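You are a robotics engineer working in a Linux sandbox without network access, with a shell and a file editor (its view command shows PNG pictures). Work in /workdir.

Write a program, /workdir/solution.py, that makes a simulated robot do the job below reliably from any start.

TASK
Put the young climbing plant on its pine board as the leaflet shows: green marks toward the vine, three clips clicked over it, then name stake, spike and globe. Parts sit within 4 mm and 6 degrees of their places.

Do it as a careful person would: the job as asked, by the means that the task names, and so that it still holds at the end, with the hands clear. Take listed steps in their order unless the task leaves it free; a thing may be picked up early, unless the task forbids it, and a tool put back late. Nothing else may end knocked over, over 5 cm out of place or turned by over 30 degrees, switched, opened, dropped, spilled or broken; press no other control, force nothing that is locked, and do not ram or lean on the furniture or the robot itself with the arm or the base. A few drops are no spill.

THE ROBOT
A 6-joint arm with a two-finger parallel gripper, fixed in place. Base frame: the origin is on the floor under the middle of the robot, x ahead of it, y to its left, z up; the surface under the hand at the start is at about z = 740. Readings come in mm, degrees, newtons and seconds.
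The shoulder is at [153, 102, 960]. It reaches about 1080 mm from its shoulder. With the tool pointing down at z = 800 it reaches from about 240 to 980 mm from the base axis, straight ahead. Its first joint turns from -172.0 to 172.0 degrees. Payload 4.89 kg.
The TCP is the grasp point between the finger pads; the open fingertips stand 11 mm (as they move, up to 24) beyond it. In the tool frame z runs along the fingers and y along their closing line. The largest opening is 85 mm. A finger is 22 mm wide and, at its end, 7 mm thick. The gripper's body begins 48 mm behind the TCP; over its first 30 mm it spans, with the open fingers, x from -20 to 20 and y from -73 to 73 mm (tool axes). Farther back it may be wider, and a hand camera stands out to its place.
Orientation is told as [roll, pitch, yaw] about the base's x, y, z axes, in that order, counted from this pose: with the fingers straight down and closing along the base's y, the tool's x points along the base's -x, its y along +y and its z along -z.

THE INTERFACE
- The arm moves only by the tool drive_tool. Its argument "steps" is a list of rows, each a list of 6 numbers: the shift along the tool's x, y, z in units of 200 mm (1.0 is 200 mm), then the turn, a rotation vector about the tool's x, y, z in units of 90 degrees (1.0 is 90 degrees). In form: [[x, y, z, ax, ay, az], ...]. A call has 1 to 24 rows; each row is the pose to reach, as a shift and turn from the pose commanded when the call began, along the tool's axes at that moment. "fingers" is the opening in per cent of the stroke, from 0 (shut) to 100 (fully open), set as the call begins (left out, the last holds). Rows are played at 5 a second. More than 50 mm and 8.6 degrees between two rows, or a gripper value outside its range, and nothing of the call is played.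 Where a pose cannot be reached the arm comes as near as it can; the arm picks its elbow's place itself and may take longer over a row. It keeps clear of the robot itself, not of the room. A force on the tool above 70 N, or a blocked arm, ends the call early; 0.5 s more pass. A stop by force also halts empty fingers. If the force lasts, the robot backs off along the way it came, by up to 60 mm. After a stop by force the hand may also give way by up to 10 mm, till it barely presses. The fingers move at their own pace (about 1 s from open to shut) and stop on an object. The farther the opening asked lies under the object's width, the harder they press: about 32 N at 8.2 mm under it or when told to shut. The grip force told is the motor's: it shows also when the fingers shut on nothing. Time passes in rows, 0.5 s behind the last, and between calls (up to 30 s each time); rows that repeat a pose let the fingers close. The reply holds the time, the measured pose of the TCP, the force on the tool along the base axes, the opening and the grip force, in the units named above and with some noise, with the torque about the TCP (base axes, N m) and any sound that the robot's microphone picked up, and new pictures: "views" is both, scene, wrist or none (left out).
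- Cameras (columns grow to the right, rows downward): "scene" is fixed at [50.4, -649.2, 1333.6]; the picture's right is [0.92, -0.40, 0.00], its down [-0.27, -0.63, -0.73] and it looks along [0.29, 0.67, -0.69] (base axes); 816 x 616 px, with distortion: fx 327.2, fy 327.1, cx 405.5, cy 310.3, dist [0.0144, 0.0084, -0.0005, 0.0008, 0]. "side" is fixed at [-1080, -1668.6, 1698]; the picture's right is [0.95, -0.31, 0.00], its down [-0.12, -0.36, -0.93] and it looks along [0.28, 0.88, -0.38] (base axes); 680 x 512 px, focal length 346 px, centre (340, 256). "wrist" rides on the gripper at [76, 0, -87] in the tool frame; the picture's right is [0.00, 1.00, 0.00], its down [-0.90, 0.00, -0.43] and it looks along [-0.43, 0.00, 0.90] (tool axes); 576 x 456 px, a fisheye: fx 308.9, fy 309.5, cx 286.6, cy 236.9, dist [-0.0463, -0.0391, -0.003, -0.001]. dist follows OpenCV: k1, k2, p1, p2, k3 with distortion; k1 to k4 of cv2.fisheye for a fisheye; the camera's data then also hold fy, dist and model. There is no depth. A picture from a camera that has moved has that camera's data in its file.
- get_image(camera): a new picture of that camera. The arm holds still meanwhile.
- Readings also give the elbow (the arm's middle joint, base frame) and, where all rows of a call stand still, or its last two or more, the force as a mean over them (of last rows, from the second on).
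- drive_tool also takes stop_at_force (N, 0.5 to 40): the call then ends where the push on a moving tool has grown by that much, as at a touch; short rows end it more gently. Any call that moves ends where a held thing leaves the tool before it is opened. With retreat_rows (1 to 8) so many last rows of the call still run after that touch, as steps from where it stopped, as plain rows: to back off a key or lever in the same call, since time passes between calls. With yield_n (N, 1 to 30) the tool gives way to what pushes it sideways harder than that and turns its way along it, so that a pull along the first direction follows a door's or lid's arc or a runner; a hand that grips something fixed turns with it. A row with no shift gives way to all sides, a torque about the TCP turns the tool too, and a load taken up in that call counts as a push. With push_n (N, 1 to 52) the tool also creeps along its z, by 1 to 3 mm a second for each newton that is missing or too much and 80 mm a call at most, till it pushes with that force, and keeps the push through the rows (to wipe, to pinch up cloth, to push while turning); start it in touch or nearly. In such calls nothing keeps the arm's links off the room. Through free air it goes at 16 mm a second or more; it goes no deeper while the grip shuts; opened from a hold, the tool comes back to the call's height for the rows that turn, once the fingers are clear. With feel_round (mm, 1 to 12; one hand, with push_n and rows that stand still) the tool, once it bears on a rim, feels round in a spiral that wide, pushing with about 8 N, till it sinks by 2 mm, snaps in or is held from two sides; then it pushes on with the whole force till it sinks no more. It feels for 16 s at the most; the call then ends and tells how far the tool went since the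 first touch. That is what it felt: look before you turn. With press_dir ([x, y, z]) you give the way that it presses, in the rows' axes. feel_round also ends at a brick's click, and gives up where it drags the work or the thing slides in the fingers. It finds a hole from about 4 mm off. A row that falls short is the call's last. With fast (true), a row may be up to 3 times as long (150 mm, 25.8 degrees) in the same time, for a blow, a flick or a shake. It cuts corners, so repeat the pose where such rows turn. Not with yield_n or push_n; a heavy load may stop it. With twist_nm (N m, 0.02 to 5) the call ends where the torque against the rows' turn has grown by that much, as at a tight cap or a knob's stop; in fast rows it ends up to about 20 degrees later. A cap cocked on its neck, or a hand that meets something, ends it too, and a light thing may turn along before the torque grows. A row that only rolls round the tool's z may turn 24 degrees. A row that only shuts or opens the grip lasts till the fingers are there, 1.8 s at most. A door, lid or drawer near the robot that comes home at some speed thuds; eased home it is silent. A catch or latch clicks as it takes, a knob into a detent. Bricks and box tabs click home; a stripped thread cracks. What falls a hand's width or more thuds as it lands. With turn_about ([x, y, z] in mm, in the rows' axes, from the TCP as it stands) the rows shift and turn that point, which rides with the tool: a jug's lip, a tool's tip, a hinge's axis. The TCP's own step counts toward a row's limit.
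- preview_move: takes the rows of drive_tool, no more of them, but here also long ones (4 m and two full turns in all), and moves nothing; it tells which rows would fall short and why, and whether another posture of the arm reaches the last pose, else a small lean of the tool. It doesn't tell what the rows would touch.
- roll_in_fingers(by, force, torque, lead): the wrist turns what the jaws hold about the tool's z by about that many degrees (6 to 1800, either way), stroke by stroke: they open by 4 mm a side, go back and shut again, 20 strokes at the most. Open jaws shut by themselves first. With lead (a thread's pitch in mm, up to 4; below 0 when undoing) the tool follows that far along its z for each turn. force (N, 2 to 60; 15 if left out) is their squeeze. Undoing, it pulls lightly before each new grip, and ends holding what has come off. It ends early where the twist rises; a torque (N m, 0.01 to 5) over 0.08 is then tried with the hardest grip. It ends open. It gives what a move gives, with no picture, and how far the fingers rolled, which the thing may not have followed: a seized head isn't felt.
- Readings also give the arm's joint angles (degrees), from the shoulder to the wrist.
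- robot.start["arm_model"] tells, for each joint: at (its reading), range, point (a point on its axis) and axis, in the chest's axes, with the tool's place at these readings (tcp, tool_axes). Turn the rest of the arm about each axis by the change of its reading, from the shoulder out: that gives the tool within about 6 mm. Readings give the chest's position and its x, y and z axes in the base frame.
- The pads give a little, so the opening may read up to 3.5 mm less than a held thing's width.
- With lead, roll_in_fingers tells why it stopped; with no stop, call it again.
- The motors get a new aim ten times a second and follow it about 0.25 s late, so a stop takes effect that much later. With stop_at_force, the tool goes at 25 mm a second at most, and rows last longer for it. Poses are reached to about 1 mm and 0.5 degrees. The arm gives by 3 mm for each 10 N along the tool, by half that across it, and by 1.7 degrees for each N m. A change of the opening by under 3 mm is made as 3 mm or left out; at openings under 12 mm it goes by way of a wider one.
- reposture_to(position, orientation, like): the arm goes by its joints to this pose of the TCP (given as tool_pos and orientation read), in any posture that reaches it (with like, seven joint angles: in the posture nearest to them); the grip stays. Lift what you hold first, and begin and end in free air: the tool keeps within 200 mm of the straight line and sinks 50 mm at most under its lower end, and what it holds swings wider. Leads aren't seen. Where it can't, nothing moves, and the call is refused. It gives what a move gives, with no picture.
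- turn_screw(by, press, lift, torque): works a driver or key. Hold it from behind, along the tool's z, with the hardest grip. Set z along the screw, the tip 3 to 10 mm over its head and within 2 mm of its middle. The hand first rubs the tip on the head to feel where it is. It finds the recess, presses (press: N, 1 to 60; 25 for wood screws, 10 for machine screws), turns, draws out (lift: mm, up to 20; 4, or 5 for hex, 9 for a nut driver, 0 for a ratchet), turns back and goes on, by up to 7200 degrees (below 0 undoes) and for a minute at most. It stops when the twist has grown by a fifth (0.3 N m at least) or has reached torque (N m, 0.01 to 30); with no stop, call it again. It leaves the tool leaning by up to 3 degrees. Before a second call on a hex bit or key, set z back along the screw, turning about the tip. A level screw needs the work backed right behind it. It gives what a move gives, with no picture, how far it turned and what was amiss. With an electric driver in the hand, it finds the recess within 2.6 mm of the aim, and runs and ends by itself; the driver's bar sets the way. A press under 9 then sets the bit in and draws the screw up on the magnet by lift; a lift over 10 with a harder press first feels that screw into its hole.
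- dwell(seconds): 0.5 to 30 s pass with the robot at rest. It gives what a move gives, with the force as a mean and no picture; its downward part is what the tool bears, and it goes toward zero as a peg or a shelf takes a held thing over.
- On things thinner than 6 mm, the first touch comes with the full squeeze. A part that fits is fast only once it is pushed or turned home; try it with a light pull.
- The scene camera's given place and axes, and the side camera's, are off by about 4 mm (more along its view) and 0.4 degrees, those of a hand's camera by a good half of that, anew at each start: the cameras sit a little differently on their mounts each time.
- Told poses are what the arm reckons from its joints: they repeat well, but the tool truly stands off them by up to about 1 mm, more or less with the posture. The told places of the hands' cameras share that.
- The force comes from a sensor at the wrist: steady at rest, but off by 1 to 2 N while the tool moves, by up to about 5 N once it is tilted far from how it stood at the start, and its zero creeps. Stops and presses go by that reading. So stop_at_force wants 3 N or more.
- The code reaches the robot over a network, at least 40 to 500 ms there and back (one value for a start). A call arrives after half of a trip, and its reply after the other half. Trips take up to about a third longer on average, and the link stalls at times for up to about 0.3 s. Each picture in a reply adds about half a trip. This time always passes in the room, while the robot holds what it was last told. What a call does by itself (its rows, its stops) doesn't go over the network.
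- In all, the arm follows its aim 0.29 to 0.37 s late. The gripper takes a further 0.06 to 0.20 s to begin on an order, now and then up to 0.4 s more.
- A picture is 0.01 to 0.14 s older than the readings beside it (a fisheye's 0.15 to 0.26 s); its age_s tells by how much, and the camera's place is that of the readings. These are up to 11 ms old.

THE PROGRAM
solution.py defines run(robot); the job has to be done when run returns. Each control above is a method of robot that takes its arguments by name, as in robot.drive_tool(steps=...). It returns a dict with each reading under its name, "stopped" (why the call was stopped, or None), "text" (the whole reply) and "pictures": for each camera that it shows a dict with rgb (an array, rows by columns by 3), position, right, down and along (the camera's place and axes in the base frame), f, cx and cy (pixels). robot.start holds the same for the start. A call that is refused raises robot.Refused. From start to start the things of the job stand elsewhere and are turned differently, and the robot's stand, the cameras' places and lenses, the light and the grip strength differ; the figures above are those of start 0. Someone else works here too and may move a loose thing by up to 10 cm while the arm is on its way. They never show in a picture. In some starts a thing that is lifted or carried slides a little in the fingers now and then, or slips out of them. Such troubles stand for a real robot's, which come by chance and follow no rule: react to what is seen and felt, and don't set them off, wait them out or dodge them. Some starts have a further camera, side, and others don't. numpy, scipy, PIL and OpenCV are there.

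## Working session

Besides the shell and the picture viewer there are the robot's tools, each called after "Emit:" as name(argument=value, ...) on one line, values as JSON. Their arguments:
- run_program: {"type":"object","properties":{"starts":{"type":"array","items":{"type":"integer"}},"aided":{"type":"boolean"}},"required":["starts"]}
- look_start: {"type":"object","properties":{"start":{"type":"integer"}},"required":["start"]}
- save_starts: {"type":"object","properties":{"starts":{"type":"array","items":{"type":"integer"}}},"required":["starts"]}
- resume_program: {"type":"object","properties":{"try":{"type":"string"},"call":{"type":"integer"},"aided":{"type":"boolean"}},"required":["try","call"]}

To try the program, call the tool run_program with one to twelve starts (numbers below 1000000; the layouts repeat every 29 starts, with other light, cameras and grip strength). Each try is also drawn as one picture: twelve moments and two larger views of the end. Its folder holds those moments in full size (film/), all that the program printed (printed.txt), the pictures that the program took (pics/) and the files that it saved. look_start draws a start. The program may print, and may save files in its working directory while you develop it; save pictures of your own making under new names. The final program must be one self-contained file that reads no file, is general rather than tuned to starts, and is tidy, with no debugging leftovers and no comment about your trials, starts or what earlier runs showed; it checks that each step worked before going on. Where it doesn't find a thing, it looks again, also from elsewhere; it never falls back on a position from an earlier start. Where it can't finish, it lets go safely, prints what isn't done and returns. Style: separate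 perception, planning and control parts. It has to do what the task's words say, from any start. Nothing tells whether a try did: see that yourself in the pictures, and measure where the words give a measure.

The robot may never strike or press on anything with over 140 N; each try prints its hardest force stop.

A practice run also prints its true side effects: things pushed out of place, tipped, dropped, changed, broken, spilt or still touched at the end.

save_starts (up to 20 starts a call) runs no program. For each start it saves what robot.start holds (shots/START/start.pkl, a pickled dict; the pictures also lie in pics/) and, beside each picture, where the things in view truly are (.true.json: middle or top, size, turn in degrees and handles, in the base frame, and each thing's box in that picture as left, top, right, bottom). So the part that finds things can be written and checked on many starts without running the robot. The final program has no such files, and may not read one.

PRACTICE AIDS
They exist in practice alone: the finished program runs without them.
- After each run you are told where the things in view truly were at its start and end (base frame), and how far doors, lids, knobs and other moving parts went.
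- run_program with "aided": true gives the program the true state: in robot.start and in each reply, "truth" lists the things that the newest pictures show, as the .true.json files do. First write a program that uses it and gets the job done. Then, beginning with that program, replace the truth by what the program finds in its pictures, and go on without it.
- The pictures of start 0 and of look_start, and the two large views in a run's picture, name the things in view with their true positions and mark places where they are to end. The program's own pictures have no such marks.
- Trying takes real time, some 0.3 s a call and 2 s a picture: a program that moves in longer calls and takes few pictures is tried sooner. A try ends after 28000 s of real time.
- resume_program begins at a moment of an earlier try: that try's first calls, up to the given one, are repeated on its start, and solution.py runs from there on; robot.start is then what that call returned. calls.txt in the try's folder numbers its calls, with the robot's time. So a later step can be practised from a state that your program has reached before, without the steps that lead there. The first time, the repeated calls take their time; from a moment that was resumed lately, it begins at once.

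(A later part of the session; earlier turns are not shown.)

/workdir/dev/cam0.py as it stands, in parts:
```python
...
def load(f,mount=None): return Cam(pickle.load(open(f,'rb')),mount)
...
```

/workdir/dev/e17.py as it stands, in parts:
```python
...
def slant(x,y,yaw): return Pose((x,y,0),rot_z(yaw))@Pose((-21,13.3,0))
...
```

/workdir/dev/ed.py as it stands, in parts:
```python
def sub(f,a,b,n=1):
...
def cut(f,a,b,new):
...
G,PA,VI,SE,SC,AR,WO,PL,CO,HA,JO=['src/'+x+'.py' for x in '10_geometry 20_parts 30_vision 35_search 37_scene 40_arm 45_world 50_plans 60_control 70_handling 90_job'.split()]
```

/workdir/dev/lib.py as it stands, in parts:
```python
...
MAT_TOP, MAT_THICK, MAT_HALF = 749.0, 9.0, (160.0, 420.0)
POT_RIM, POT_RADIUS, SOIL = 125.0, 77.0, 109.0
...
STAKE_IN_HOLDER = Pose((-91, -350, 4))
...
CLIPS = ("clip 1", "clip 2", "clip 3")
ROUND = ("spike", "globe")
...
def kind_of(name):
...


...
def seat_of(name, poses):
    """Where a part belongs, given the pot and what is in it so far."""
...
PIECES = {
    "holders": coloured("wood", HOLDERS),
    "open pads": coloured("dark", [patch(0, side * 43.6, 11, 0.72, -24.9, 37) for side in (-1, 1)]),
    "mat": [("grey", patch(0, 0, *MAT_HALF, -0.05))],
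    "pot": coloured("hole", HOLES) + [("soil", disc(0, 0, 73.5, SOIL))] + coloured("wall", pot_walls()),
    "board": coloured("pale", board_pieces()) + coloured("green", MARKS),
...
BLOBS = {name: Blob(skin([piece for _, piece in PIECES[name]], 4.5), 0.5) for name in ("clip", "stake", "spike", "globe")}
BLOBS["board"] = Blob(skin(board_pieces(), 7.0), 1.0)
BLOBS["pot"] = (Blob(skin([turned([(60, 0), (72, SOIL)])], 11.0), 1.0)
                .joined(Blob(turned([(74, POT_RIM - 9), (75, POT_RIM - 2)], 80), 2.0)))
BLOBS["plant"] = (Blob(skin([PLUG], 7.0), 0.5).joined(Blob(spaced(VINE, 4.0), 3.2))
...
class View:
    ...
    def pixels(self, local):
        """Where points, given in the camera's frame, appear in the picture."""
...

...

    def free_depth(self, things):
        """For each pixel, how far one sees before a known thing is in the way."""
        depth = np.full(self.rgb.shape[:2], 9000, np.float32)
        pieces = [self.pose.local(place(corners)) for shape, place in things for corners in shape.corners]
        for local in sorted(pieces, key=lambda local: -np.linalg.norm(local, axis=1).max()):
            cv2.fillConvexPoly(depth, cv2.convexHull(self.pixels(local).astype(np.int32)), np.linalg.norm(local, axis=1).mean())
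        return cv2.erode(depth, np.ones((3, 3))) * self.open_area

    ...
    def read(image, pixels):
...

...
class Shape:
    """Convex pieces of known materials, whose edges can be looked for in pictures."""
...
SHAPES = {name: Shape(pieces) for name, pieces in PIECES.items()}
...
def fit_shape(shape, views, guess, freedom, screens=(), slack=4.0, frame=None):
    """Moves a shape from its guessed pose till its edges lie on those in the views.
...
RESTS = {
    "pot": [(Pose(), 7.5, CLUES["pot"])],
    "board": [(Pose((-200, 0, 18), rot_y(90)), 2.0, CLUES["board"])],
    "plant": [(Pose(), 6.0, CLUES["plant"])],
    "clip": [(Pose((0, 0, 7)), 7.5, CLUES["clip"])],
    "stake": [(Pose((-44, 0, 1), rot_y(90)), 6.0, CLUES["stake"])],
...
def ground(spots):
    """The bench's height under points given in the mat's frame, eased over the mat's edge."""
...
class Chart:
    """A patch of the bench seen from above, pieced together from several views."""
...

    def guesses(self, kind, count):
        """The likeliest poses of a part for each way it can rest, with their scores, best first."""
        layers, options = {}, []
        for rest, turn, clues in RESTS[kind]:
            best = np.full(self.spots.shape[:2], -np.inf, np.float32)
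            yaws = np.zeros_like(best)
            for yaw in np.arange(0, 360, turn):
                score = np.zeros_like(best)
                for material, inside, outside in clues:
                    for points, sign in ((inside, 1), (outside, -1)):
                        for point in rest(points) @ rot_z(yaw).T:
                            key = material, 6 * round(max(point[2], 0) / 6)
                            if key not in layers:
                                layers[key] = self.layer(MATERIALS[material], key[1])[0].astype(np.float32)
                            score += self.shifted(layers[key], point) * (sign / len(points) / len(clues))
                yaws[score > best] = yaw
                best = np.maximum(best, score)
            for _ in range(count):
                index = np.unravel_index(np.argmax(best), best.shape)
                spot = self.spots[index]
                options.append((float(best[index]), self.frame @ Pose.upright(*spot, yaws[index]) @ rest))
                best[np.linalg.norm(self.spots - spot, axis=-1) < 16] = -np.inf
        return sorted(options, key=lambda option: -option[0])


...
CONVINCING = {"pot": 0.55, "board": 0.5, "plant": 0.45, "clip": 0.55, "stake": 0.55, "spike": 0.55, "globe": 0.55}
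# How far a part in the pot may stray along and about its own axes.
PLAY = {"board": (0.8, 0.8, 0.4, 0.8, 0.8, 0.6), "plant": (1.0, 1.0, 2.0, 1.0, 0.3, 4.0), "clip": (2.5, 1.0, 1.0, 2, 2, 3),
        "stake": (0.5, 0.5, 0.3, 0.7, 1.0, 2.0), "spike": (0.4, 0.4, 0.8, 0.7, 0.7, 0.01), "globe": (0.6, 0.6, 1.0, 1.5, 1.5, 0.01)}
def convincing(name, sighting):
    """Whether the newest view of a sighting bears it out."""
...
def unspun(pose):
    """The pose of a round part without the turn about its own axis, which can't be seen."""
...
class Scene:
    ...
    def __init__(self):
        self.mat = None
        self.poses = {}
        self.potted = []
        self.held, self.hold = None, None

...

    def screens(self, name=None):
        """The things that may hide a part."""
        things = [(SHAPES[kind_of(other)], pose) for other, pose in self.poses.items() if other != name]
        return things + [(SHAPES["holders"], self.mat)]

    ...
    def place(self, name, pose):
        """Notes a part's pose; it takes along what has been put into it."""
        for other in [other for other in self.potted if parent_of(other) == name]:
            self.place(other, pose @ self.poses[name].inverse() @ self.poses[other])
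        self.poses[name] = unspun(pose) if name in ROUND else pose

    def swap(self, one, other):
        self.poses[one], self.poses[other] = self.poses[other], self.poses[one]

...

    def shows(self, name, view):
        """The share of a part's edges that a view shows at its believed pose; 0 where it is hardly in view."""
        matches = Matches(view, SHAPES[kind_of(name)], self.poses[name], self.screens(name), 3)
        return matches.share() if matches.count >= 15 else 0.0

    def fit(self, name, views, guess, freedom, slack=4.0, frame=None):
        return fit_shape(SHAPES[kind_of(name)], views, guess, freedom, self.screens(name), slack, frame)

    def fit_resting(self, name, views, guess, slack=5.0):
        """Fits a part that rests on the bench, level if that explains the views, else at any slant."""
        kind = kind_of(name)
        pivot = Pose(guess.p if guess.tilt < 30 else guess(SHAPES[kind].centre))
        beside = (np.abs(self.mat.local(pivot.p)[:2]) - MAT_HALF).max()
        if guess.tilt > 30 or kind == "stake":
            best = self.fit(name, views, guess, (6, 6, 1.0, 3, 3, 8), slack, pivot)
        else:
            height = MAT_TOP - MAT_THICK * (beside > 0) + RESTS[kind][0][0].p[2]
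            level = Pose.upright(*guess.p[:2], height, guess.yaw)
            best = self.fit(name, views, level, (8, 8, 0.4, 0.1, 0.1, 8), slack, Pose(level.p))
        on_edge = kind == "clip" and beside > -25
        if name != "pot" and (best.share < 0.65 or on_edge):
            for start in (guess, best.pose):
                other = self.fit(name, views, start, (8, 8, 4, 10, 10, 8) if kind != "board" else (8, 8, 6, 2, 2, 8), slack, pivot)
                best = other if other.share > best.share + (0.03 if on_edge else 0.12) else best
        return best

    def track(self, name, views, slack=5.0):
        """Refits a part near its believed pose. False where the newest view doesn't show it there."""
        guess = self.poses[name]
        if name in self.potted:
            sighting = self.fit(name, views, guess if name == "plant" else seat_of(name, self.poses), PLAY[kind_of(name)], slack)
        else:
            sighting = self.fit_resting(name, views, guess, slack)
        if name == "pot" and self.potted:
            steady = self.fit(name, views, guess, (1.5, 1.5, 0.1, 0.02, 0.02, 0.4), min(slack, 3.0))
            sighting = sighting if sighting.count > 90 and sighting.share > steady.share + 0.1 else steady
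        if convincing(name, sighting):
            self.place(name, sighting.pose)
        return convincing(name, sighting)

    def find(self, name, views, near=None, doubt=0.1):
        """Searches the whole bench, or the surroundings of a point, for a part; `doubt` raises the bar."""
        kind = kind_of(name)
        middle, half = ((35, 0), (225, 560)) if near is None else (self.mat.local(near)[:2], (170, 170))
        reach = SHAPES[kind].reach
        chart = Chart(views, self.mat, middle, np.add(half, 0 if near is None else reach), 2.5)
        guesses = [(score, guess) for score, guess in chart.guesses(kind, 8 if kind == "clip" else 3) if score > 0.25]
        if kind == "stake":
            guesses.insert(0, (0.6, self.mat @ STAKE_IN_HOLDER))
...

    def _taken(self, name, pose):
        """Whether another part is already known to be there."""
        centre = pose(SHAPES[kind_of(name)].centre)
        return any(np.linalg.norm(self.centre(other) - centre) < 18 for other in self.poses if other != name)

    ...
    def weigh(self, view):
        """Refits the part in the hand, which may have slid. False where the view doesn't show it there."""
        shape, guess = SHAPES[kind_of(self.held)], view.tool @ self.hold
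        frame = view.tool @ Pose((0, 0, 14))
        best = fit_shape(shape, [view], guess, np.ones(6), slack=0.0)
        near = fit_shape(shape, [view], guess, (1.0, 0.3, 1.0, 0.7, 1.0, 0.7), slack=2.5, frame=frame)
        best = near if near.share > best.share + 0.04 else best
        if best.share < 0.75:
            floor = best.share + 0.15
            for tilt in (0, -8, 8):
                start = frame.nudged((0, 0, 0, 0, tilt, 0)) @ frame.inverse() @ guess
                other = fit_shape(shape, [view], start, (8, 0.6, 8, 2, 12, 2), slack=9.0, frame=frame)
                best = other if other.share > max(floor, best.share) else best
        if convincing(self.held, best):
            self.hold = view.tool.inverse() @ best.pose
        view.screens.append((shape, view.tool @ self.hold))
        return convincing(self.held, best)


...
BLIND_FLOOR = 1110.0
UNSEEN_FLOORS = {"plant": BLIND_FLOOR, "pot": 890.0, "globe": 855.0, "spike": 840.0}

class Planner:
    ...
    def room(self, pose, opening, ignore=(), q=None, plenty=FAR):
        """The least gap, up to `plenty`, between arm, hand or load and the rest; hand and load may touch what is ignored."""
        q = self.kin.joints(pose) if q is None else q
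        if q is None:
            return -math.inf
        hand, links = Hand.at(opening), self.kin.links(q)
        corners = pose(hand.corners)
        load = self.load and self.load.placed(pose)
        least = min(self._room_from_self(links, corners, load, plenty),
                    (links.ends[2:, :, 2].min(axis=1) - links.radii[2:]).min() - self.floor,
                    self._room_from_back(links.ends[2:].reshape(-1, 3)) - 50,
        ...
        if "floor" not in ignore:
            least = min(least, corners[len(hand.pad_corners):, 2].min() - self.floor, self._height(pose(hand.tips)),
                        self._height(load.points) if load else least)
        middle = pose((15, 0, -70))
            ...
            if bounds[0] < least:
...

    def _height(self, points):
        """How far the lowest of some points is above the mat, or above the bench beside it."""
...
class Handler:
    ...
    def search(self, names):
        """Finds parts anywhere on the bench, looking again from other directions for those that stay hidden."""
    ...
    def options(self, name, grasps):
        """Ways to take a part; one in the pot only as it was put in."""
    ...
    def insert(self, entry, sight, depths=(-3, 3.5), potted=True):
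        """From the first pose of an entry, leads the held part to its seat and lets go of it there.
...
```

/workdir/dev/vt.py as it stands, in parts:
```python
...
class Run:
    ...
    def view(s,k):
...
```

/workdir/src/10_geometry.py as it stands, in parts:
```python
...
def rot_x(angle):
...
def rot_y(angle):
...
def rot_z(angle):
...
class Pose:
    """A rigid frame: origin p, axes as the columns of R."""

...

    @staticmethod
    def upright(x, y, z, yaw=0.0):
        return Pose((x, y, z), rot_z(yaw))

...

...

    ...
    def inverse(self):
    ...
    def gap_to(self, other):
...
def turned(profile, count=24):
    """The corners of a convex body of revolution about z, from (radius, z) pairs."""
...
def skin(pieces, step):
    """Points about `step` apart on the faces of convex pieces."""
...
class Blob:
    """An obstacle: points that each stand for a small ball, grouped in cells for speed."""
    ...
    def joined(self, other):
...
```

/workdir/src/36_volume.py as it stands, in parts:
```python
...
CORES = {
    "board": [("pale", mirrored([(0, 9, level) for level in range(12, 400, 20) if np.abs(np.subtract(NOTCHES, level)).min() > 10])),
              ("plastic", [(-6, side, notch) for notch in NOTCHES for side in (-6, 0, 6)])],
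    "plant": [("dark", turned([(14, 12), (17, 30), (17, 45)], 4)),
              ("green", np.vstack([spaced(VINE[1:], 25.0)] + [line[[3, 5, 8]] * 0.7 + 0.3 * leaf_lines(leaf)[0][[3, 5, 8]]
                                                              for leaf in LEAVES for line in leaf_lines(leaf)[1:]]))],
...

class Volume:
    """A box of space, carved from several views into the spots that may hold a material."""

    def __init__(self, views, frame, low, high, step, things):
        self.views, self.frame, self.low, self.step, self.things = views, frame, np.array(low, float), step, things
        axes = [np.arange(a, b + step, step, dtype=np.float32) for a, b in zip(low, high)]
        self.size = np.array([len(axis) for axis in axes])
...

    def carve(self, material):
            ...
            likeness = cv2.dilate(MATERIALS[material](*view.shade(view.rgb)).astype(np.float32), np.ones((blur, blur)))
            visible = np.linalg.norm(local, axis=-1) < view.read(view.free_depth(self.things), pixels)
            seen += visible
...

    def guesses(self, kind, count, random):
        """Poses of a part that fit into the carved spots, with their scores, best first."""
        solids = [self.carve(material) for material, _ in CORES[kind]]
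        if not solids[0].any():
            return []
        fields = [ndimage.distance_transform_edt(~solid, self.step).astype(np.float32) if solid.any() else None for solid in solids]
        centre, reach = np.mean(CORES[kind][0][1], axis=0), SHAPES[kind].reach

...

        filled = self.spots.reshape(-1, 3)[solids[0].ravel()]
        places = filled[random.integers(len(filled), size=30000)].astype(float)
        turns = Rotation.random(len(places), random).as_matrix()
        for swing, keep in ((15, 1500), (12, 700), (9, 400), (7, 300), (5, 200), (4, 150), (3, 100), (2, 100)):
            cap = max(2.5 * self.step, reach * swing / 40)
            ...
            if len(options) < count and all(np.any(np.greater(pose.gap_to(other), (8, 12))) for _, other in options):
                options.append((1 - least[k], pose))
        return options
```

```bash
cd /workdir; cat dev/log.py dev/mklog.py dev/mk.sh dev/ed.py dev/lg.sh; cat dev/vt.py; cat dev/fake.py
```

```text
# ---------------------------------------------------------------- development logging
import pickle, sys, time, base64, traceback
np.set_printoptions(precision=1, suppress=True, linewidth=200)
class D: calls=0; truth=None; meta={}; job=None; t=0; fmax=0
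KEY={'pot':('nursery',(0,0,62.5)),'board':('pine',(0,0,200)),'plant':('climbing',(8,0,169)),'stake':('name',(0,0,44)),'spike':('spike',(0,0,39)),'globe':('globe',(0,0,48)),'clip':('clip',(0,0,0))}
def err(name,pose):
    k,c=KEY[kind_of(name)]; c=pose(c); T=[t for t in D.truth or [] if k in t['name']]
    if not T: return f'at{c.round(0)}'
    t=min(T,key=lambda t:np.linalg.norm(c-t['centre'])); e=c-t['centre']; kind=kind_of(name)
    yaw=wrap(pose.yaw-90-t['yaw']); tl=pose.tilt
    if kind=='board' and pose.tilt>45: yaw=wrap(bearing(pose.R[:,2])-90-t['yaw'])
    if kind in('board','clip'): tl=90-tl
    return f'e{e} y{(yaw+90)%180-90 if kind not in ROUND else 0:.1f} t{tl:.0f}/{t["tilt"]}'
def where(n=4,skip=2):
    f=sys._getframe(skip); out=[]
    while f:
        if f.f_code.co_name not in('w','<genexpr>','attempt','work','run','_run','play','picture','look','<module>') and 'solution' in f.f_code.co_filename: out.append(f.f_code.co_name)
        f=f.f_back
    return '<'.join(out[:n])
def L(*a): print(f'[{D.calls} {D.t:.0f}s]',*a,flush=True)
class Spy:
    def __init__(s,r): s.r=r; s.start=r.start; s.Refused=r.Refused
    def __getattr__(s,name):
        def w(**k):
            r=getattr(s.r,name)(**k); D.calls+=1; D.t=r.get('time_s',D.t)
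            if name=='get_image':
                D.truth=r.get('truth'); j=D.job; rep={**j.arm.reply,**r}
                D.meta[D.calls]=dict(tool_pos=rep['tool_pos'],orientation=rep['orientation'],grip=rep['grip_width'],truth=D.truth,where=where(),state=state(j))
                pickle.dump(D.meta,open('meta.pkl','wb'))
            else:
                heard=[l for l in r['text'].splitlines() if l.startswith('heard')]; F=np.array(r['force'])
                if r['stopped'] or heard or 'stop_at_force' in k or ('fingers' in k and len(k.get('steps',()))==4) or np.linalg.norm(F-D.f0)>3.5:
                    L(' move',where(3),'F',F,'w',r['grip_width'],'g',r['grasp_force'],'p',r['tool_pos'],(r['stopped'] or '')[:70 if 'as much as' in (r['stopped'] or '') else 400],*heard)
                D.f0=F
            return r
        return w
D.f0=np.zeros(3)
def pk(P): return None if P is None else (P.p,P.R)
def up(x): return None if x is None else Pose(*x)
def state(j):
    s=j.scene; return dict(mat=pk(s.mat),poses={k:pk(v) for k,v in s.poses.items()},potted=list(s.potted),held=s.held,hold=pk(s.hold),mount=pk(j.lens.mount),cast=j.lens.cast,done=list(j.done),hub=j.planner.kin.hub,aim=pk(j.arm.aim),hw=j.arm.empty_under,calls=D.calls)
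def spy(cls,name,report):
    old=getattr(cls,name)
    def w(s,*a,**k):
        r=old(s,*a,**k); report(s,r,*a,**k); return r
    setattr(cls,name,w)
_fit=fit_shape
def fit_shape(*a,**k):
    r=_fit(*a,**k); D.best=max(getattr(D,'best',(0,0)),(round(r.shares[-1],2),int(r.counts[-1]))); return r
def last():
    b=getattr(D,'best',0); D.best=(0,0); return f'{b[0]}/{b[1]}' if b else ''
spy(Scene,'track',lambda s,r,name,*a,**k:L('track',name,'ok' if r else 'NO',last(),err(name,s.poses[name]),where(2,3)))
spy(Scene,'find',lambda s,r,name,*a,**k:L('find',name,'ok' if r else 'NO',last(),err(name,s.poses[name]) if r else '',where(2,3)))
def _weighed(s,r,v):
    d=D.hold.inverse()@s.hold; L('weigh',s.held,'ok' if r else 'NO',last(),err(s.held,v.tool@s.hold),'d',np.r_[d.p,vec_of(d.R)],where(2,3))
spy(Scene,'weigh',_weighed)
spy(Scene,'lifted',lambda s,r,n,h:setattr(D,'hold',h))
spy(Job,'sits',lambda s,r,name,*a:L('SITS',name,r,np.array(misfit(name,s.scene.poses)) if name in s.scene.poses else ''))
spy(Job,'find_bench',lambda s,r:L('mount',s.lens.mount.p,vec_of(s.lens.mount.R).round(2).tolist(),'mat',s.scene.mat.p,round(s.scene.mat.yaw,1)))
_pick=Handler.pick
def pick(s,name,views,options):
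    st,g,r=options[0]; G=GRASPS[kind_of(name)]; L('PICK',name,G.index(g) if g in G else f's{SHIFTING_GRASPS[kind_of(name)].index(g)}',f'tilt {st.tilt:.0f} room {r:.0f}'); r=_pick(s,name,views,options); r or L('PICK FAILED'); return r
Handler.pick=pick
_attempt=Job.attempt
def attempt(s,label,*a):
    if label in s.done: return
    D.meta['step '+label]=state(s); L('=====',label,f'cpu {time.process_time():.0f}'); _attempt(s,label,*a)
Job.attempt=attempt
_init=Job.__init__
def init(s,robot):
    st=STATE and pickle.loads(base64.b64decode(STATE))
    if st: robot.start={**robot.start,'chest position':st['hub'],'arm_model':{'point':[np.zeros(3)]},'pictures':{'wrist':dict(position=Z,right=X,down=Y,along=Z)}}
    _init(s,robot); D.job=s
    if st:
        c=s.scene; c.mat=up(st['mat']); c.poses={k:up(v) for k,v in st['poses'].items()}; c.potted=st['potted']; c.held=st['held']; c.hold=D.hold=up(st['hold'])
        s.lens.mount=up(st['mount']); s.lens.cast=st['cast']; s.done=st['done']; s.arm.aim=up(st['aim']); s.arm.empty_under=st['hw']; D.calls=st['calls']
Job.__init__=init
_run=run
def run(robot):
    try: _run(Spy(robot))
    except Exception: traceback.print_exc(file=sys.stdout)
    pickle.dump(D.meta,open('meta.pkl','wb')); L('END',f'cpu {time.process_time():.0f}')
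STATE=None
# mklog.py [run folder, step]: solution.py with logging, optionally set to resume at a step
import sys,pickle,base64,glob
s=''.join(open(f).read() for f in sorted(glob.glob('/workdir/src/*.py')))
open('/workdir/dev/full.py','w').write(s)
s+=open('/workdir/dev/log.py').read()
if len(sys.argv)>1:
    m=pickle.load(open(f'/workdir/runs/{sys.argv[1]}/meta.pkl','rb')); k=sys.argv[2]
    st=m[int(k)]['state'] if k.isdigit() else m['step '+k]; print('resume at call',st['calls'])
    s+=f'STATE={base64.b64encode(pickle.dumps(st))!r}\n'
open('/workdir/solution.py','w').write(s)
#!/bin/bash
# mk.sh [experiment]: dev/lib.py and solution.py from src/
cd /workdir; cat $(ls src/[0-8]*.py) dev/devlib.py > dev/lib.py
if [ -n "$1" ]; then cat dev/lib.py dev/$1.py > solution.py; else cat src/*.py > solution.py; fi
def sub(f,a,b,n=1):
    f='/workdir/'+f; s=open(f).read(); assert s.count(a)>=1,(f,a); s=s.replace(a,b) if n==0 else s.replace(a,b,n); open(f,'w').write(s)
def cut(f,a,b,new):
    f='/workdir/'+f; s=open(f).read(); i=s.index(a); j=s.index(b,i) if b else len(s); open(f,'w').write(s[:i]+new+s[j:])
G,PA,VI,SE,SC,AR,WO,PL,CO,HA,JO=['src/'+x+'.py' for x in '10_geometry 20_parts 30_vision 35_search 37_scene 40_arm 45_world 50_plans 60_control 70_handling 90_job'.split()]
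#!/bin/bash
# lg.sh RUN [from to]: the log without the routine lines
python3 - "$@" <<'P'
import sys,glob,re
for d in sorted(glob.glob(f'/workdir/runs/{sys.argv[1]}*')):
    print('##',d.split('/')[-1]); lo,hi=(int(sys.argv[2]),int(sys.argv[3])) if len(sys.argv)>3 else (None,None)
    for l in open(d+'/printed.txt'):
        l=l.rstrip(); m=re.match(r'\[(\d+) ',l)
        if lo is not None:
            if m: k=int(m.group(1))
            if lo<=k<=hi: print(l[:150])
            continue
        e=re.search(r'e\[([^\]]*)\] y(-?[\d.]+)',l); big=e and (max(abs(float(x)) for x in e.group(1).split())>(3.2 if 'plant' not in l else 5) or abs(float(e.group(2)))>3)
        odd=' move ' in l and (('heard' in l and 'snap' not in l) or ('stopped' in l and 'insert' not in l))
        if not m or big or odd or re.search(r' NO |FAILED|SITS.*False|END|PICK .* s\d',l): print(l[:150])
P
import sys,glob,json,time; sys.path.insert(0,'/workdir/dev')
from lib import *
np.set_printoptions(precision=2,suppress=True,linewidth=170)
def loadv(f,lens):
    d=pickle.load(open(f,'rb'))
    tool=Pose(d['tool_pos'],Rotation.from_euler('xyz',d['orientation'],degrees=True).as_matrix()@TOOL_DOWN)
    v=View(d,lens,tool,d['grip']); v.truth=d.get('truth'); v.raw=d['rgb']; v.name=f.split('/')[-1]; return v
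def start_truth(n): return true_poses(json.load(open(f'/workdir/shots/{n}/pics/000_scene.true.json'))['things'])
def setcast(lens,views,M):
    P=M(box_points((-140,-400,0),(140,400,0.01),20))[None]; t=[]
    for v in views:
        px=v.project(P); ok=v.read(v.open_area,px)>0.9; t.append(np.log(v.read(v.rgb,px)[ok]+14))
    t=np.vstack(t); lens.cast=np.median(t-t.mean(1,keepdims=True),axis=0)
def draw(v,shape,pose,screens=(),size=300,pad=15):
    m=Matches(v,shape,pose,list(screens),2)
    if not m.count: return np.zeros((size,size,3),np.uint8)
    lo,hi=m.pixels.min(0),m.pixels.max(0); c=(lo+hi)/2; s=size/(max(hi-lo)+2*pad)
    A=np.array([[s,0,size/2-s*c[0]],[0,s,size/2-s*c[1]]]); im=cv2.warpAffine(np.ascontiguousarray(v.raw[:,:,::-1]),A,(size,size),flags=cv2.INTER_CUBIC)
    ok=((np.abs(m.offsets)<1.2)*m.merits).max(1)>0.15
    for p,o,cr in zip(m.pixels,ok,m.creases): cv2.circle(im,tuple(np.round((p@A[:,:2].T+A[:,2])*16).astype(int)),16,((0,255,255) if cr else (255,255,0)) if o else (0,0,255),-1,cv2.LINE_AA,4)
    cv2.putText(im,f'{v.name[:-4]} {m.share():.2f}',(2,12),0,0.42,(255,0,255),1); return im
def sheet(ims,cols,out='/workdir/v/a.png'):
    while len(ims)%cols: ims.append(np.zeros_like(ims[0]))
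    cv2.imwrite(out,np.vstack([np.hstack(ims[i:i+cols]) for i in range(0,len(ims),cols)]))
def delta(A,B): D=A.inverse()@B; return np.r_[D.p,vec_of(D.R)]
def resid(views,shape,pose,screens=()):
    R={}
    for v in views:
        m=Matches(v,shape,pose,list(screens),3)
        if not m.count: continue
        g,t=m.pull(np.zeros(m.count),1.0); sc=np.linalg.norm(pose(m.points)-v.pose.p,axis=1)/309
        for k in set(m.materials):
            r=(m.materials==k)&(t>0.5)&~m.creases; R.setdefault(k,[]).extend((g*sc)[r])
    return {str(k):(round(float(np.median(v)),2),round(float(np.std(v)),2)) for k,v in R.items() if len(v)}
def run_lens(n):
    x,c=pickle.load(open('/workdir/dev/mounts.pkl','rb'))[n]; l=Lens(); l.mount=Pose(x[:3],rot_vec(x[3:])); l.cast=c; return l
def why(pl,pose,opening,ignore=()):
    q=pl.kin.joints(pose)
    if q is None:
        k=copy.copy(pl.kin); k.LOW=np.full(6,-999); k.HIGH=np.full(6,999); q=k.joints(pose); return f'kin {None if q is None else q.round(0)}'
    o=copy.copy(pl); out={}
    o.things={'x':Blob([(9e3,0,0)],1)}; out['base']=o.room(pose,opening,ignore); o.mat=None; o.floor=749.01; out['self']=o.room(pose,opening,ignore); o.mat=pl.mat; o.floor=pl.floor
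    for n,t in pl.things.items():
        o.things={n:t}; r=o.room(pose,opening,ignore)
        if r<out['base']-1e-6: out[n]=r
    return ' '.join(f'{k}:{v:.0f}' for k,v in out.items() if v<15)
def up(x): return None if x is None else Pose(*x)
class Run:
    def __init__(s,name):
        s.dir=glob.glob(f'/workdir/runs/{name}*')[0]; s.meta=pickle.load(open(s.dir+'/meta.pkl','rb')); s.n=int(s.dir.split('start')[-1]); s.keys=[k for k in s.meta if isinstance(k,int)]
        st=s.meta[s.keys[-1]]['state']; s.lens=Lens(up(st['mount'])); s.lens.cast=st['cast']; s.first=s.keys[0]
        have=sorted(int(f.split('/')[-1].split('_')[0]) for f in glob.glob(s.dir+'/pics/*_wrist.png')); s.file=dict(zip(s.keys,have[-len(s.keys):]))
    def view(s,k):
        m=s.meta[k]; f=f'{s.dir}/pics/{s.file[k]:03d}_wrist'; d=json.load(open(f+'.json')); d['rgb']=cv2.imread(f+'.png')[:,:,::-1].copy()
        tool=Pose(m['tool_pos'],Rotation.from_euler('xyz',m['orientation'],degrees=True).as_matrix()@TOOL_DOWN)
        v=View(d,s.lens,tool,m['grip']); v.truth=m['truth']; v.raw=d['rgb']; v.name=f'{k}.pkl'; v.where=m['where']; return v
    def scene(s,k):
        st=s.meta[k]['state'] if isinstance(k,int) else s.meta['step '+k]; c=Scene(); c.mat=up(st['mat']); c.poses={k:up(v) for k,v in st['poses'].items()}; c.potted=list(st['potted']); c.held=st['held']; c.hold=up(st['hold']); return c
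    def after(s,k): return s.scene(min(x for x in s.keys if x>k))
KEY={'pot':('nursery',(0,0,62.5)),'board':('pine',(0,0,200)),'plant':('climbing',(8,0,169)),'stake':('name',(0,0,44)),'spike':('spike',(0,0,39)),'globe':('globe',(0,0,48)),'clip':('clip',(0,0,0))}
def terr(name,pose,truth):
    k,c=KEY[kind_of(name)]; c=pose(c); T=[t for t in truth or [] if k in t['name']]
    if not T: return None
    t=min(T,key=lambda t:np.linalg.norm(c-t['centre'])); return c-t['centre']
def overlay(v,things,scale=1.5):
    im=cv2.resize(np.ascontiguousarray(v.raw[:,:,::-1]),None,fx=scale,fy=scale,interpolation=cv2.INTER_CUBIC)
    for i,(shape,pose) in enumerate(things):
        m=Matches(v,shape,pose,[t for j,t in enumerate(things) if j!=i],2)
        if not m.count: continue
        ok=((np.abs(m.offsets)<1.2)*m.merits).max(1)>0.15
        for p,o in zip(m.pixels,ok): cv2.circle(im,tuple(np.round(((p+.5)*scale-.5)*16).astype(int)),18,(255,255,0) if o else (0,0,255),-1,cv2.LINE_AA,4)
    cv2.putText(im,v.name[:-4],(2,14),0,0.5,(255,0,255),1); return im
# dry run with true poses instead of pictures: python3 dev/fake.py START...
import sys,pickle,os,json,time; sys.path[:0]=['/workdir','/workdir/dev']
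import numpy as np, solution as S, lib
from scipy.spatial.transform import Rotation
V='-v' in sys.argv
class Fake:
    class Refused(Exception): pass
    def __init__(s,n):
        s.start=pickle.load(open(f'/workdir/shots/{n}/start.pkl','rb')); s.r=dict(s.start,stopped=None); s.r['pictures']=s.start['pictures']
        W=lib.true_poses(json.load(open(f'/workdir/shots/{n}/pics/000_scene.true.json'))['things']); W={k:S.Pose(v.p,v.R) for k,v in W.items()}
        s.mat=W.pop('mat'); s.W={('clip '+str(int(k[4])+1) if k.startswith('clip') else k):v for k,v in W.items()}
        s.P=S.Pose(s.r['tool_pos'],Rotation.from_euler('xyz',s.r['orientation'],degrees=True).as_matrix()@S.TOOL_DOWN); s.K=S.Kinematics(s.start); s.calls=s.pics=0; s.low=[]
    def drive_tool(s,steps,fingers=None,**k):
        last=s.P; s.calls+=1; f=sys._getframe(2); names=[]
        while f: names.append(f.f_code.co_name); f=f.f_back
        for r in steps:
            P=s.P.nudged(np.array(r)*([200]*3+[90]*3)); g=last.gap_to(P); assert g[0]<=50 and g[1]<=8.6,g; last=P
            if s.K.joints(P) is None: s.low.append('REACH '+'/'.join(names[:3]))
        text=''; sc=s.job.scene
        if 'insert' in names and k.get('stop_at_force') and sc.held not in S.CLIPS:
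            fl=sys._getframe(3).f_locals; z=fl['seat'].local((P@sc.hold).p)[2]
            if z<0: P=P.shifted(-z*S.Z)
        s.P=P; s.r=dict(s.r,tool_pos=P.p.round(1).tolist(),orientation=Rotation.from_matrix(P.R@S.TOOL_DOWN).as_euler('xyz',degrees=True).round(1).tolist(),time_s=round(s.r['time_s']+0.2*len(steps)+0.8,1))
        if fingers is not None:
            w=fingers*.85; fl=sys._getframe(3).f_locals
            if names[1]=='pick' and w<fl['grasp'].width: w=fl['grasp'].width
            if names[1]=='turn_pot': w=max(w,4.8)
            if names[1]=='click' and w<50: text='heard: snap'
            s.r['grip_width']=w
        s.r['text']=text
        return s.r
    def get_image(s,camera): s.pics+=1; return dict(s.r,text='')
class View:
    def __init__(s,pic,lens,tool,opening): s.tool=tool
def dry(n):
    f=Fake(n); S.View=View; S.find_mat=lambda v:(f.mat,1); S.colour_cast=S.Lens.centre_on_pads=lambda *a:0; C=S.Scene
    C.fit_mat=C.follow=lambda *a:None; C.weigh=C.track=lambda *a:True; C.shows=lambda *a:1
    def find(s,name,views,near=None,doubt=0):
        if name in f.W: s.place(name,f.W[name])
        return name in f.W
    C.find=find; C.fit_resting=lambda s,name,v,g,*a,**k:S.Sighting(g,[1],[99])
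    ev=[]
    class J(S.Job):
        def travel(s,*a):
            r=super().travel(*a)
            if not r: ev.append('NOWAY '+sys._getframe(1).f_code.co_name); s.noway=a; V and pickle.dump((s.arm.aim,a,s.world,s.arm.opening),open('/workdir/v/noway.pkl','wb'))
            return r
        def pick(s,name,views,options):
            st,g,r=options[0]; G=S.GRASPS[S.kind_of(name)]; ev.append(f'{name[:2]}{name[5:]}:{G.index(g) if g in G else "s%d"%S.SHIFTING_GRASPS[S.kind_of(name)].index(g)}{"b" if st.tilt>1 else ""}/{r:.0f}'); return super().pick(name,views,options)
        def look_at(s,*a):
            v=super().look_at(*a)
            if v is None: ev.append(f'NOVIEW {a[4:]}')
            return v
    j=f.job=J(f); t=time.process_time()
    try: j.work()
    except S.Trouble as e: print('FAILED',e)
    j.back_out(); j.rise()
    print(n,f'{f.calls}c {f.pics}p {f.r["time_s"]:.0f}s cpu {time.process_time()-t:.0f}',' '.join(e for e in ev if not e.startswith('aside cl')),set(f.low) or '',flush=True)
for n in sys.argv[1:]:
    if n!='-v': dry(int(n))
```

```bash
cd /workdir; cat runs/03[1-6]*/printed.txt | grep -E "track .* ok .*locate" | python3 -c "
import sys,re,collections
D=collections.defaultdict(list)
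for l in sys.stdin:
    m=re.search(r'track (\w+)( \d)? ok ([\d.]+)/(\d+)',l)
    if m: D[m.group(1)].append(float(m.group(3)))
for k,v in D.items(): print(k,sorted(v))
"; grep -n -E "left the tool" -B3 -A3 runs/03[3-6]*/printed.txt | cut -c1-230 | head -50; cat dev/t38.py
```

```text
pot [0.71, 0.84, 0.84, 0.86, 0.86, 0.87, 0.87, 0.87, 0.87, 0.87, 0.89, 0.89, 0.89, 0.89, 0.89, 0.9, 0.9, 0.91, 0.92, 0.95, 0.95, 0.95, 0.95, 0.95, 0.95, 0.96, 0.96, 0.96, 0.96, 0.96, 0.96, 0.96, 0.96, 0.96, 0.96, 0.96, 0.97, 0.97, 0.97, 0.97, 0.97, 0.97, 0.98, 0.98, 0.98, 0.98, 0.98, 0.98, 0.99]
board [0.95, 0.96, 0.96, 0.97, 0.97, 0.97, 0.97, 0.98]
plant [0.81, 0.82, 0.83, 0.83, 0.83, 0.84, 0.87]
clip [0.64, 0.7, 0.7, 0.71, 0.78, 0.79, 0.79, 0.82, 0.82, 0.86, 0.87, 0.89, 0.89, 0.89, 0.89, 0.89, 0.9, 0.91, 0.91, 0.91, 0.93, 0.94, 0.94, 0.95, 0.95, 0.95, 0.95, 0.96, 0.96, 0.96, 0.97, 0.97, 0.97, 0.98, 0.98, 0.98, 0.98, 0.98, 0.99, 0.99]
stake [0.4, 0.44, 0.49, 0.51, 0.58, 0.69, 0.79, 0.84, 0.88, 0.89, 0.9, 0.9, 0.9, 0.93, 0.93, 0.94, 0.94, 0.95, 0.96, 0.96, 0.96, 0.97, 0.98, 0.98, 0.98, 0.98, 0.99, 0.99, 0.99, 1.0, 1.0, 1.0, 1.0]
spike [0.83, 0.9, 0.94, 0.96, 0.98, 0.99]
globe [0.92, 0.94, 0.96, 0.97, 0.99]
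runs/034_start1/printed.txt-28-[34 98s] track board ok 0.93/171 e[ 0.3 -0.4 -0.8] y0.2 t-0/0 pick<pick
runs/034_start1/printed.txt-29-[38 105s]  move line<pick<pick F [ 3.  -1.9 -0.2] w 49.9 g 0.0 p [494.7, 110.0, 776.1] 
runs/034_start1/printed.txt-30-[39 107s]  move grip<pick<pick F [ 2.8 -1.8  0.1] w 30.8 g 39.5 p [494.6, 110.1, 776.2] 
runs/034_start1/printed.txt:31:[40 109s]  move line<pick<pick F [ 2.5 -2.8 -1. ] w 0.0 g 20.1 p [494.7, 109.8, 835.6] stopped in row 7: the held thing left the tool; the commanded pose is now the measured one
runs/034_start1/printed.txt-32-board: it slipped out of the fingers
runs/034_start1/printed.txt-33-[41 112s]  move grip<recover F [ 2.3 -2.9 -0.7] w 49.9 g 0.1 p [494.8, 109.8, 835.8] 
runs/034_start1/printed.txt-34-[43 117s] find board ok 0.98/218 e[-1.1 -0.6 -0.5] y0.0 t-0/0 seek<recover
--
runs/034_start1/printed.txt-57-[75 180s] track plant ok 0.87/103 e[-1.  -0.8  0.4] y-0.2 t0/0 pick<pick
runs/034_start1/printed.txt-58-[79 187s]  move line<pick<pick F [-1.1 -1.  -0.1] w 24.2 g 0.0 p [558.3, 255.6, 829.5] 
runs/034_start1/printed.txt-59-[80 189s]  move grip<pick<pick F [-0.8 -1.  -0.3] w 5.9 g 38.8 p [558.3, 255.6, 829.6] 
runs/034_start1/printed.txt:60:[81 191s]  move line<pick<pick F [-0.5 -1.4 -0.1] w 0.0 g 32.1 p [558.7, 255.6, 892.1] stopped in row 7: the held thing left the tool; the commanded pose is now the measured one
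runs/034_start1/printed.txt-61-plant: it slipped out of the fingers
runs/034_start1/printed.txt-62-[82 193s]  move grip<recover F [-0.5 -1.1  0.1] w 19.9 g 0.1 p [558.7, 255.7, 891.9] 
runs/034_start1/printed.txt-63-[83 197s]  move rise<travel<look_at F [ 1.  -0.4 -0.2] w 19.9 g 0.0 p [558.4, 255.7, 1260.5]  heard: thud
--
runs/034_start3/printed.txt-127-[178 376s]  move line<pick<pick F [ 2.4  1.4 -0.6] w 25.9 g 0.1 p [467.2, 204.0, 775.2] 
runs/034_start3/printed.txt-128-[179 378s]  move grip<pick<pick F [ 2.1  1.2 -0.6] w 11.8 g 32.9 p [467.1, 204.0, 775.1] 
runs/034_start3/printed.txt-129-[181 380s] weigh clip 2 ok 0.68/46 e[-0.4 -0.7 -0. ] y-0.3 t90/90 d [ 0.2 -0.  -0.4  0.2 -0.1 -0. ] pick<pick
runs/034_start3/printed.txt:130:[183 390s]  move travel<seat<fit_clip F [-1.6  1.9  0.5] w 0.0 g 25.0 p [546.6, -127.1, 961.0] stopped in row 7: the held thing left the tool; the commanded pose is now the measured one heard: thud
runs/034_start3/printed.txt-131-clip 2: it slipped out of the fingers
runs/034_start3/printed.txt-132-[184 393s]  move grip<recover F [-1.1  1.5  0.5] w 25.9 g 0.1 p [546.6, -127.2, 960.9] 
runs/034_start3/printed.txt-133-[186 396s] find clip 2 NO 0.35/129  seek<recover
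from vt import *
def test(run,name,keys,half,top,step,spot=None,show=0):
    r=Run(run); s=r.scene(keys[-1]); s.poses.pop(name,None); V=[r.view(k) for k in keys]; kind=kind_of(name); t=time.time()
    lo,hi=((-190,-560,-9),(260,560,top)) if spot is None else (np.r_[s.mat.local(spot)[:2]-half,-9],np.r_[s.mat.local(spot)[:2]+half,top])
    vol=Volume(V,s.mat,lo,hi,step,s.screens(name)); Gs=vol.guesses(kind,8,np.random.default_rng(0)); print(run,name,'t',round(time.time()-t,1),vol.size); out=[]
    for sc,g in Gs:
        f=s.fit(name,V,g,(8,8,8,8,8,8),7.0,Pose(g(SHAPES[kind].centre))); out.append(f); print('  %.2f share %.2f/%d'%(sc,f.share,f.count),terr(name,g,V[-1].truth),terr(name,f.pose,V[-1].truth),'tilt %.0f'%f.pose.tilt,np.array(g.gap_to(f.pose)))
    f=max(out,key=lambda f:f.share); print('  t',round(time.time()-t,1))
    return [draw(v,SHAPES[kind],f.pose,s.screens(name),380) for v in V[:4]]
if __name__=='__main__':
    ims=test('034_start1','plant',[89,91,93,95],0,300,6)
    ims+=test('034_start1','plant',[85,87,97,101],0,300,6)
    ims+=test('034_start3','clip 3',[186,188,282],70,60,2.5,(430,17,749))+[np.zeros((380,380,3),np.uint8)]
    sheet(ims,4)
```

```bash
cd /workdir; rm -rf v/src_ctx6; cp -r src v/src_ctx6; cd dev; cat > /tmp/e1.py <<'EOF'
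from ed import *
# ---------------- parts
sub(PA,'''BLOBS["pot"] = (Blob(skin([turned([(60, 0), (72, SOIL)])], 11.0), 1.0)
                .joined(Blob(turned([(74, POT_RIM - 9), (75, POT_RIM - 2)], 80), 2.0)))''',
'''BLOBS["pot"] = (Blob(turned(np.linspace((60, 0), (72, SOIL), 12), 44), 1.0)
                .joined(Blob(turned([(74, POT_RIM - 9), (75, POT_RIM - 2)], 80), 2.0)))''')
# ---------------- vision
cut(VI,'    def free_depth','    @staticmethod\n    def read','''    def free_depth(self, things, blinding):
        """For each pixel, how far one sees before a known thing is in the way; 0 where that is of a blinding material."""
        depth = np.full(self.rgb.shape[:2], 9000, np.float32)
        pieces = [(self.pose.local(place(corners)), material in blinding)
                  for shape, place in things for corners, material in zip(shape.corners, shape.materials)]
        for local, blind in sorted(pieces, key=lambda piece: -np.linalg.norm(piece[0], axis=1).max()):
            outline = cv2.convexHull(self.pixels(local).astype(np.int32))
            cv2.fillConvexPoly(depth, outline, 0.0 if blind else np.linalg.norm(local, axis=1).mean())
        return cv2.erode(depth, np.ones((3, 3))) * self.open_area

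''')
# ---------------- volume
VO='src/36_volume.py'
sub(VO,'''

class Volume:''','''# The materials of known things that may be mistaken for a material.
LOOKALIKES = {"pale": ("pale",), "dark": ("soil", "hole"), "clay": ("wall", "soil", "wood"), "blue": (),
              "green": ("green",), "plastic": ("green", "leaf")}
# Turns that leave a part's outline almost as it was.
FLIPS = {"board": [Pose((0, 0, 200), turn) @ Pose((0, 0, -200)) for turn in (rot_x(180), rot_y(180), rot_z(180))]}


class Volume:''')
sub(VO,'''    def __init__(self, views, frame, low, high, step, things):
        self.views, self.frame, self.low, self.step, self.things = views, frame, np.array(low, float), step, things
        axes = [np.arange(a, b + step, step, dtype=np.float32) for a, b in zip(low, high)]''',
'''    def __init__(self, views, frame, low, high, things):
        self.views, self.frame, self.low, self.things = views, frame, np.array(low, float), things
        self.step = max(2.5, (np.prod(high - self.low) / 1.5e6) ** (1 / 3))
        axes = [np.arange(a, b + self.step, self.step, dtype=np.float32) for a, b in zip(low, high)]''')
sub(VO,'view.read(view.free_depth(self.things), pixels)','view.read(view.free_depth(self.things, LOOKALIKES[material]), pixels)')
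sub(VO,'''        if not solids[0].any():
            return []
''','''        if not any(solid.any() for solid in solids):
            return []
''')
sub(VO,'''        filled = self.spots.reshape(-1, 3)[solids[0].ravel()]
        places = filled[random.integers(len(filled), size=30000)].astype(float)
        turns = Rotation.random(len(places), random).as_matrix()
''','''        seeds = [(random.choice(self.spots.reshape(-1, 3)[solid.ravel()], 25000), random.choice(np.subtract(points, centre), 25000))
                 for solid, (_, points) in zip(solids, CORES[kind]) if solid.any()]
        spots, anchors = map(np.vstack, zip(*seeds))
        turns = Rotation.random(len(spots), random).as_matrix()
        places = spots - np.einsum("nij,nj->ni", turns, anchors)
''')
sub(VO,'def guesses(self, kind, count, random):\n        """Poses of a part that fit into the carved spots, with their scores, best first."""\n',
 'def guesses(self, kind, count):\n        """Poses of a part that fit into the carved spots, with their scores, best first."""\n        random = np.random.default_rng(0)\n')
sub(VO,'''                options.append((1 - least[k], pose))
        return options''','''                options.append((1 - least[k], pose))
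        return options + [(score, pose @ flip) for score, pose in options[:2] for flip in FLIPS.get(kind, [])]''')
# ---------------- scene
sub(SC,'''# How far a part in the pot''','''# The share from which on a close look leaves no doubt.
CLEAR = {"pot": 0.0, "board": 0.8, "plant": 0.68, "clip": 0.8, "stake": 0.7, "spike": 0.75, "globe": 0.75}
# How far a part in the pot''')
sub(SC,'''        self.poses = {}
        self.potted = []''','''        self.poses, self.shares = {}, {}
        self.potted = []''')
sub(SC,'''        self.poses[name] = unspun(pose) if name in ROUND else pose
''','''        if name in CLIPS and pose.tilt > 90:
            pose = pose @ Pose(R=rot_x(180))
        self.poses[name] = unspun(pose) if name in ROUND else pose

    def accept(self, name, sighting):
        self.place(name, sighting.pose)
        self.shares[name] = sighting.share

    def is_usual(self, name, pose):
        """Whether a pose is one of those in which a part usually rests."""
        local = self.mat.inverse() @ pose
        if name == "stake" and local.gap_to(STAKE_IN_HOLDER)[0] < 8:
            return True
        return any(abs(local.p[2] - ground(local.p) - rest.p[2]) < 2.5 and abs(local.tilt - rest.tilt) < 4
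                   for rest, _, _ in RESTS[kind_of(name)])

    def is_plain(self, name):
        """Whether a part is in the pot, or was last seen clearly and resting as usual."""
        return name in self.potted or self.shares[name] >= CLEAR[kind_of(name)] and self.is_usual(name, self.poses[name])
''')
cut(SC,'    def shows(','    def fit(self','')
cut(SC,'    def fit_resting(','    def _taken','''    def fit_resting(self, name, views, guess, slack=5.0):
        """Fits a part that rests on the bench, level if that explains the views, else at any slant."""
        kind = kind_of(name)
        pivot = Pose(guess.p if guess.tilt < 30 else guess(SHAPES[kind].centre))
        beside = (np.abs(self.mat.local(pivot.p)[:2]) - MAT_HALF).max()
        if guess.tilt > 30 or kind == "stake":
            best = self.fit(name, views, guess, (6, 6, 1.0, 3, 3, 8), slack, pivot)
        else:
            height = MAT_TOP - MAT_THICK * (beside > 0) + RESTS[kind][0][0].p[2]
            level = Pose.upright(*guess.p[:2], height, guess.yaw)
            if name == "pot" and self.potted:
                return self.fit_filled_pot(views, level, slack)
            best = self.fit(name, views, level, (8, 8, 0.4, 0.1, 0.1, 8), slack, Pose(level.p))
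        odd = kind == "clip" and beside > -25 or not self.is_usual(name, guess)
        if name != "pot" and (odd or best.share < (0.65 if len(views) == 1 else CLEAR[kind])):
            for start in (guess, best.pose):
                other = self.fit(name, views, start, (8, 8, 4, 10, 10, 8), slack, pivot)
                best = other if other.share > best.share + (0.02 if odd else 0.1) else best
        return best

    def fit_filled_pot(self, views, guess, slack):
        """Fits the pot together with what stands in it."""
        within = {name: self.poses["pot"].inverse() @ self.poses[name] for name in ["pot"] + self.potted}
        pieces = [(material, pose(corners)) for name, pose in within.items() for material, corners in PIECES[kind_of(name)]]
        return fit_shape(Shape(pieces), views, guess, (8, 8, 0.1, 0.02, 0.02, 8), self.screens(*within), slack)

    def track(self, name, views, slack=5.0):
        """Refits a part near its believed pose. False where the newest view doesn't show it there."""
        guess = self.poses[name]
        if name in self.potted:
            guess = guess if name == "plant" else seat_of(name, self.poses)
            sighting = self.fit(name, views, guess, PLAY[kind_of(name)], slack)
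        elif name == "pot" and self.potted:
            steady = Pose.upright(*guess.p[:2], MAT_TOP, guess.yaw)
            sighting = self.fit(name, views, steady, PLAY["pot"], min(slack, 3.0))
            if sighting.share < 0.75:
                moved = self.fit(name, views, self.fit_resting(name, views, guess, 7.0).pose, PLAY["pot"], 2.0)
                sighting = moved if moved.count > 60 and moved.share > sighting.share + 0.1 else sighting
        else:
            sighting = self.fit_resting(name, views, guess, slack)
        if convincing(name, sighting):
            self.accept(name, sighting)
        return convincing(name, sighting)

    def find(self, name, views, near=None, doubt=0.1):
        """Searches the whole bench, or the surroundings of a point, for a part; `doubt` raises the bar."""
        kind = kind_of(name)
        chart = Chart(views, self.mat, *self._area(name, near), 2.5)
        guesses = [(score, guess) for score, guess in chart.guesses(kind, 8 if kind == "clip" else 3) if score > 0.25]
        if kind == "stake":
            guesses.insert(0, (0.6, self.mat @ STAKE_IN_HOLDER))
        if name == "pot" and self.potted:
            guesses += [(score, Pose(guess.p, self.poses["pot"].R @ rot_z(turn)))
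                        for score, guess in guesses for turn in (0, 10, -10, 22, -22)]
        return self._choose(name, guesses, lambda guess: self.fit_resting(name, views, guess, 7.0), CONVINCING[kind] + doubt)

    def find_fallen(self, name, views, near=None, bar=0.0):
        """Searches for a part that may lie in any way and on anything; its share has to beat `bar`."""
        kind = kind_of(name)
        middle, half = self._area(name, near)
        top = 420 if near is not None or kind in ("board", "plant") else 160
        volume = Volume(views, self.mat, np.append(middle - half, -MAT_THICK), np.append(middle + half, top), self.screens(name))

        def fit(guess):
            return self.fit(name, views, guess, np.full(6, 8.0), 7.0, Pose(guess(SHAPES[kind].centre)))

        return self._choose(name, volume.guesses(kind, 8), fit, max(bar, CONVINCING[kind] + 0.08), enough=2.0)

    def refind(self, name, views, near):
        """The pose near a point that explains several views best, be the part upright or fallen."""
        seen = name in self.poses and self.track(name, views) or self.find(name, views, near)
        share = self.shares[name] if seen else 0.0
        if name != "pot" and len(views) > 1 and share < CLEAR[kind_of(name)] + 0.05:
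            return self.find_fallen(name, views, near, share + 0.04) or seen
        return seen

    def _area(self, name, near):
        """The middle and the half sides of the area to be searched, in the mat's frame."""
        if near is None:
            return np.array([20, 0]), np.array([260, 560])
        return self.mat.local(near)[:2], np.full(2, 140 + SHAPES[kind_of(name)].reach)

    def _choose(self, name, guesses, fit, bar, enough=1.5):
        """Accepts the best of the fitted guesses that shows enough of its edges, above the bench and at a free place."""
        best, found = 0.0, None
        for score, guess in guesses:
            if best < min(enough, score + 1) and not self._taken(name, guess):
                sighting = fit(guess)
                sunk = sighting.pose(BLOBS[kind_of(name)].points)[:, 2].min() < MAT_TOP - MAT_THICK - 6
                if (sighting.count >= 15 and sighting.share >= bar and score + sighting.share > best
                        and not sunk and not self._taken(name, sighting.pose)):
                    best, found = score + sighting.share, sighting
        if found:
            self.accept(name, found)
        return found is not None

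''')
sub(SC,'''    def screens(self, name=None):
        """The things that may hide a part."""
        things = [(SHAPES[kind_of(other)], pose) for other, pose in self.poses.items() if other != name]''',
'''    def screens(self, *names):
        """The things that may hide the named parts."""
        things = [(SHAPES[kind_of(other)], pose) for other, pose in self.poses.items() if other not in names]''')
sub(SC,'''PLAY = {"board"''','''PLAY = {"pot": (0.4, 0.4, 0.4, 0.02, 0.02, 0.3),
        "board"''')
sub(SC,'# How far a part in the pot may stray','# How far the filled pot, and each part in it, may stray')
sub(SC,'best = near if near.share > best.share + 0.04 else best','best = near if near.share > best.share + (-0.02 if self.held == "globe" else 0.04) else best')
sub(SC,'''        self.poses[one], self.poses[other] = self.poses[other], self.poses[one]''','''        for known in (self.poses, self.shares):
            known[one], known[other] = known[other], known[one]''')
# ---------------- world
sub(WO,'''UNSEEN_FLOORS = {"plant": BLIND_FLOOR, "pot": 890.0,''','''UNSEEN_FLOORS = {"plant": BLIND_FLOOR, "board": BLIND_FLOOR, "pot": 890.0,''')
sub(WO,'''            least = min(least, corners[len(hand.pad_corners):, 2].min() - self.floor, self._height(pose(hand.tips)),
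                        self._height(load.points) if load else least)''',
'''            lowest = np.vstack([pose(hand.tips), load.points]) if load else pose(hand.tips)
            least = min(least, corners[len(hand.pad_corners):, 2].min() - self.floor, self._height(lowest))
            if "pot" in self.things and "pot" not in ignore:
                x, y, z = self.things["pot"].frame.local(lowest).T
                least = z[np.hypot(x, y) < POT_RADIUS - 12].min(initial=least + SOIL) - SOIL''')
EOF
python3 /tmp/e1.py 2>&1 || PYTHONPATH=. python3 /tmp/e1.py; grep -n "mat_half\|MAT_HALF" ../src/*.py | wc -l
```

```text
Traceback (most recent call last):
  File "/tmp/e1.py", line 1, in <module>
    from ed import *
ModuleNotFoundError: No module named 'ed'
8
```

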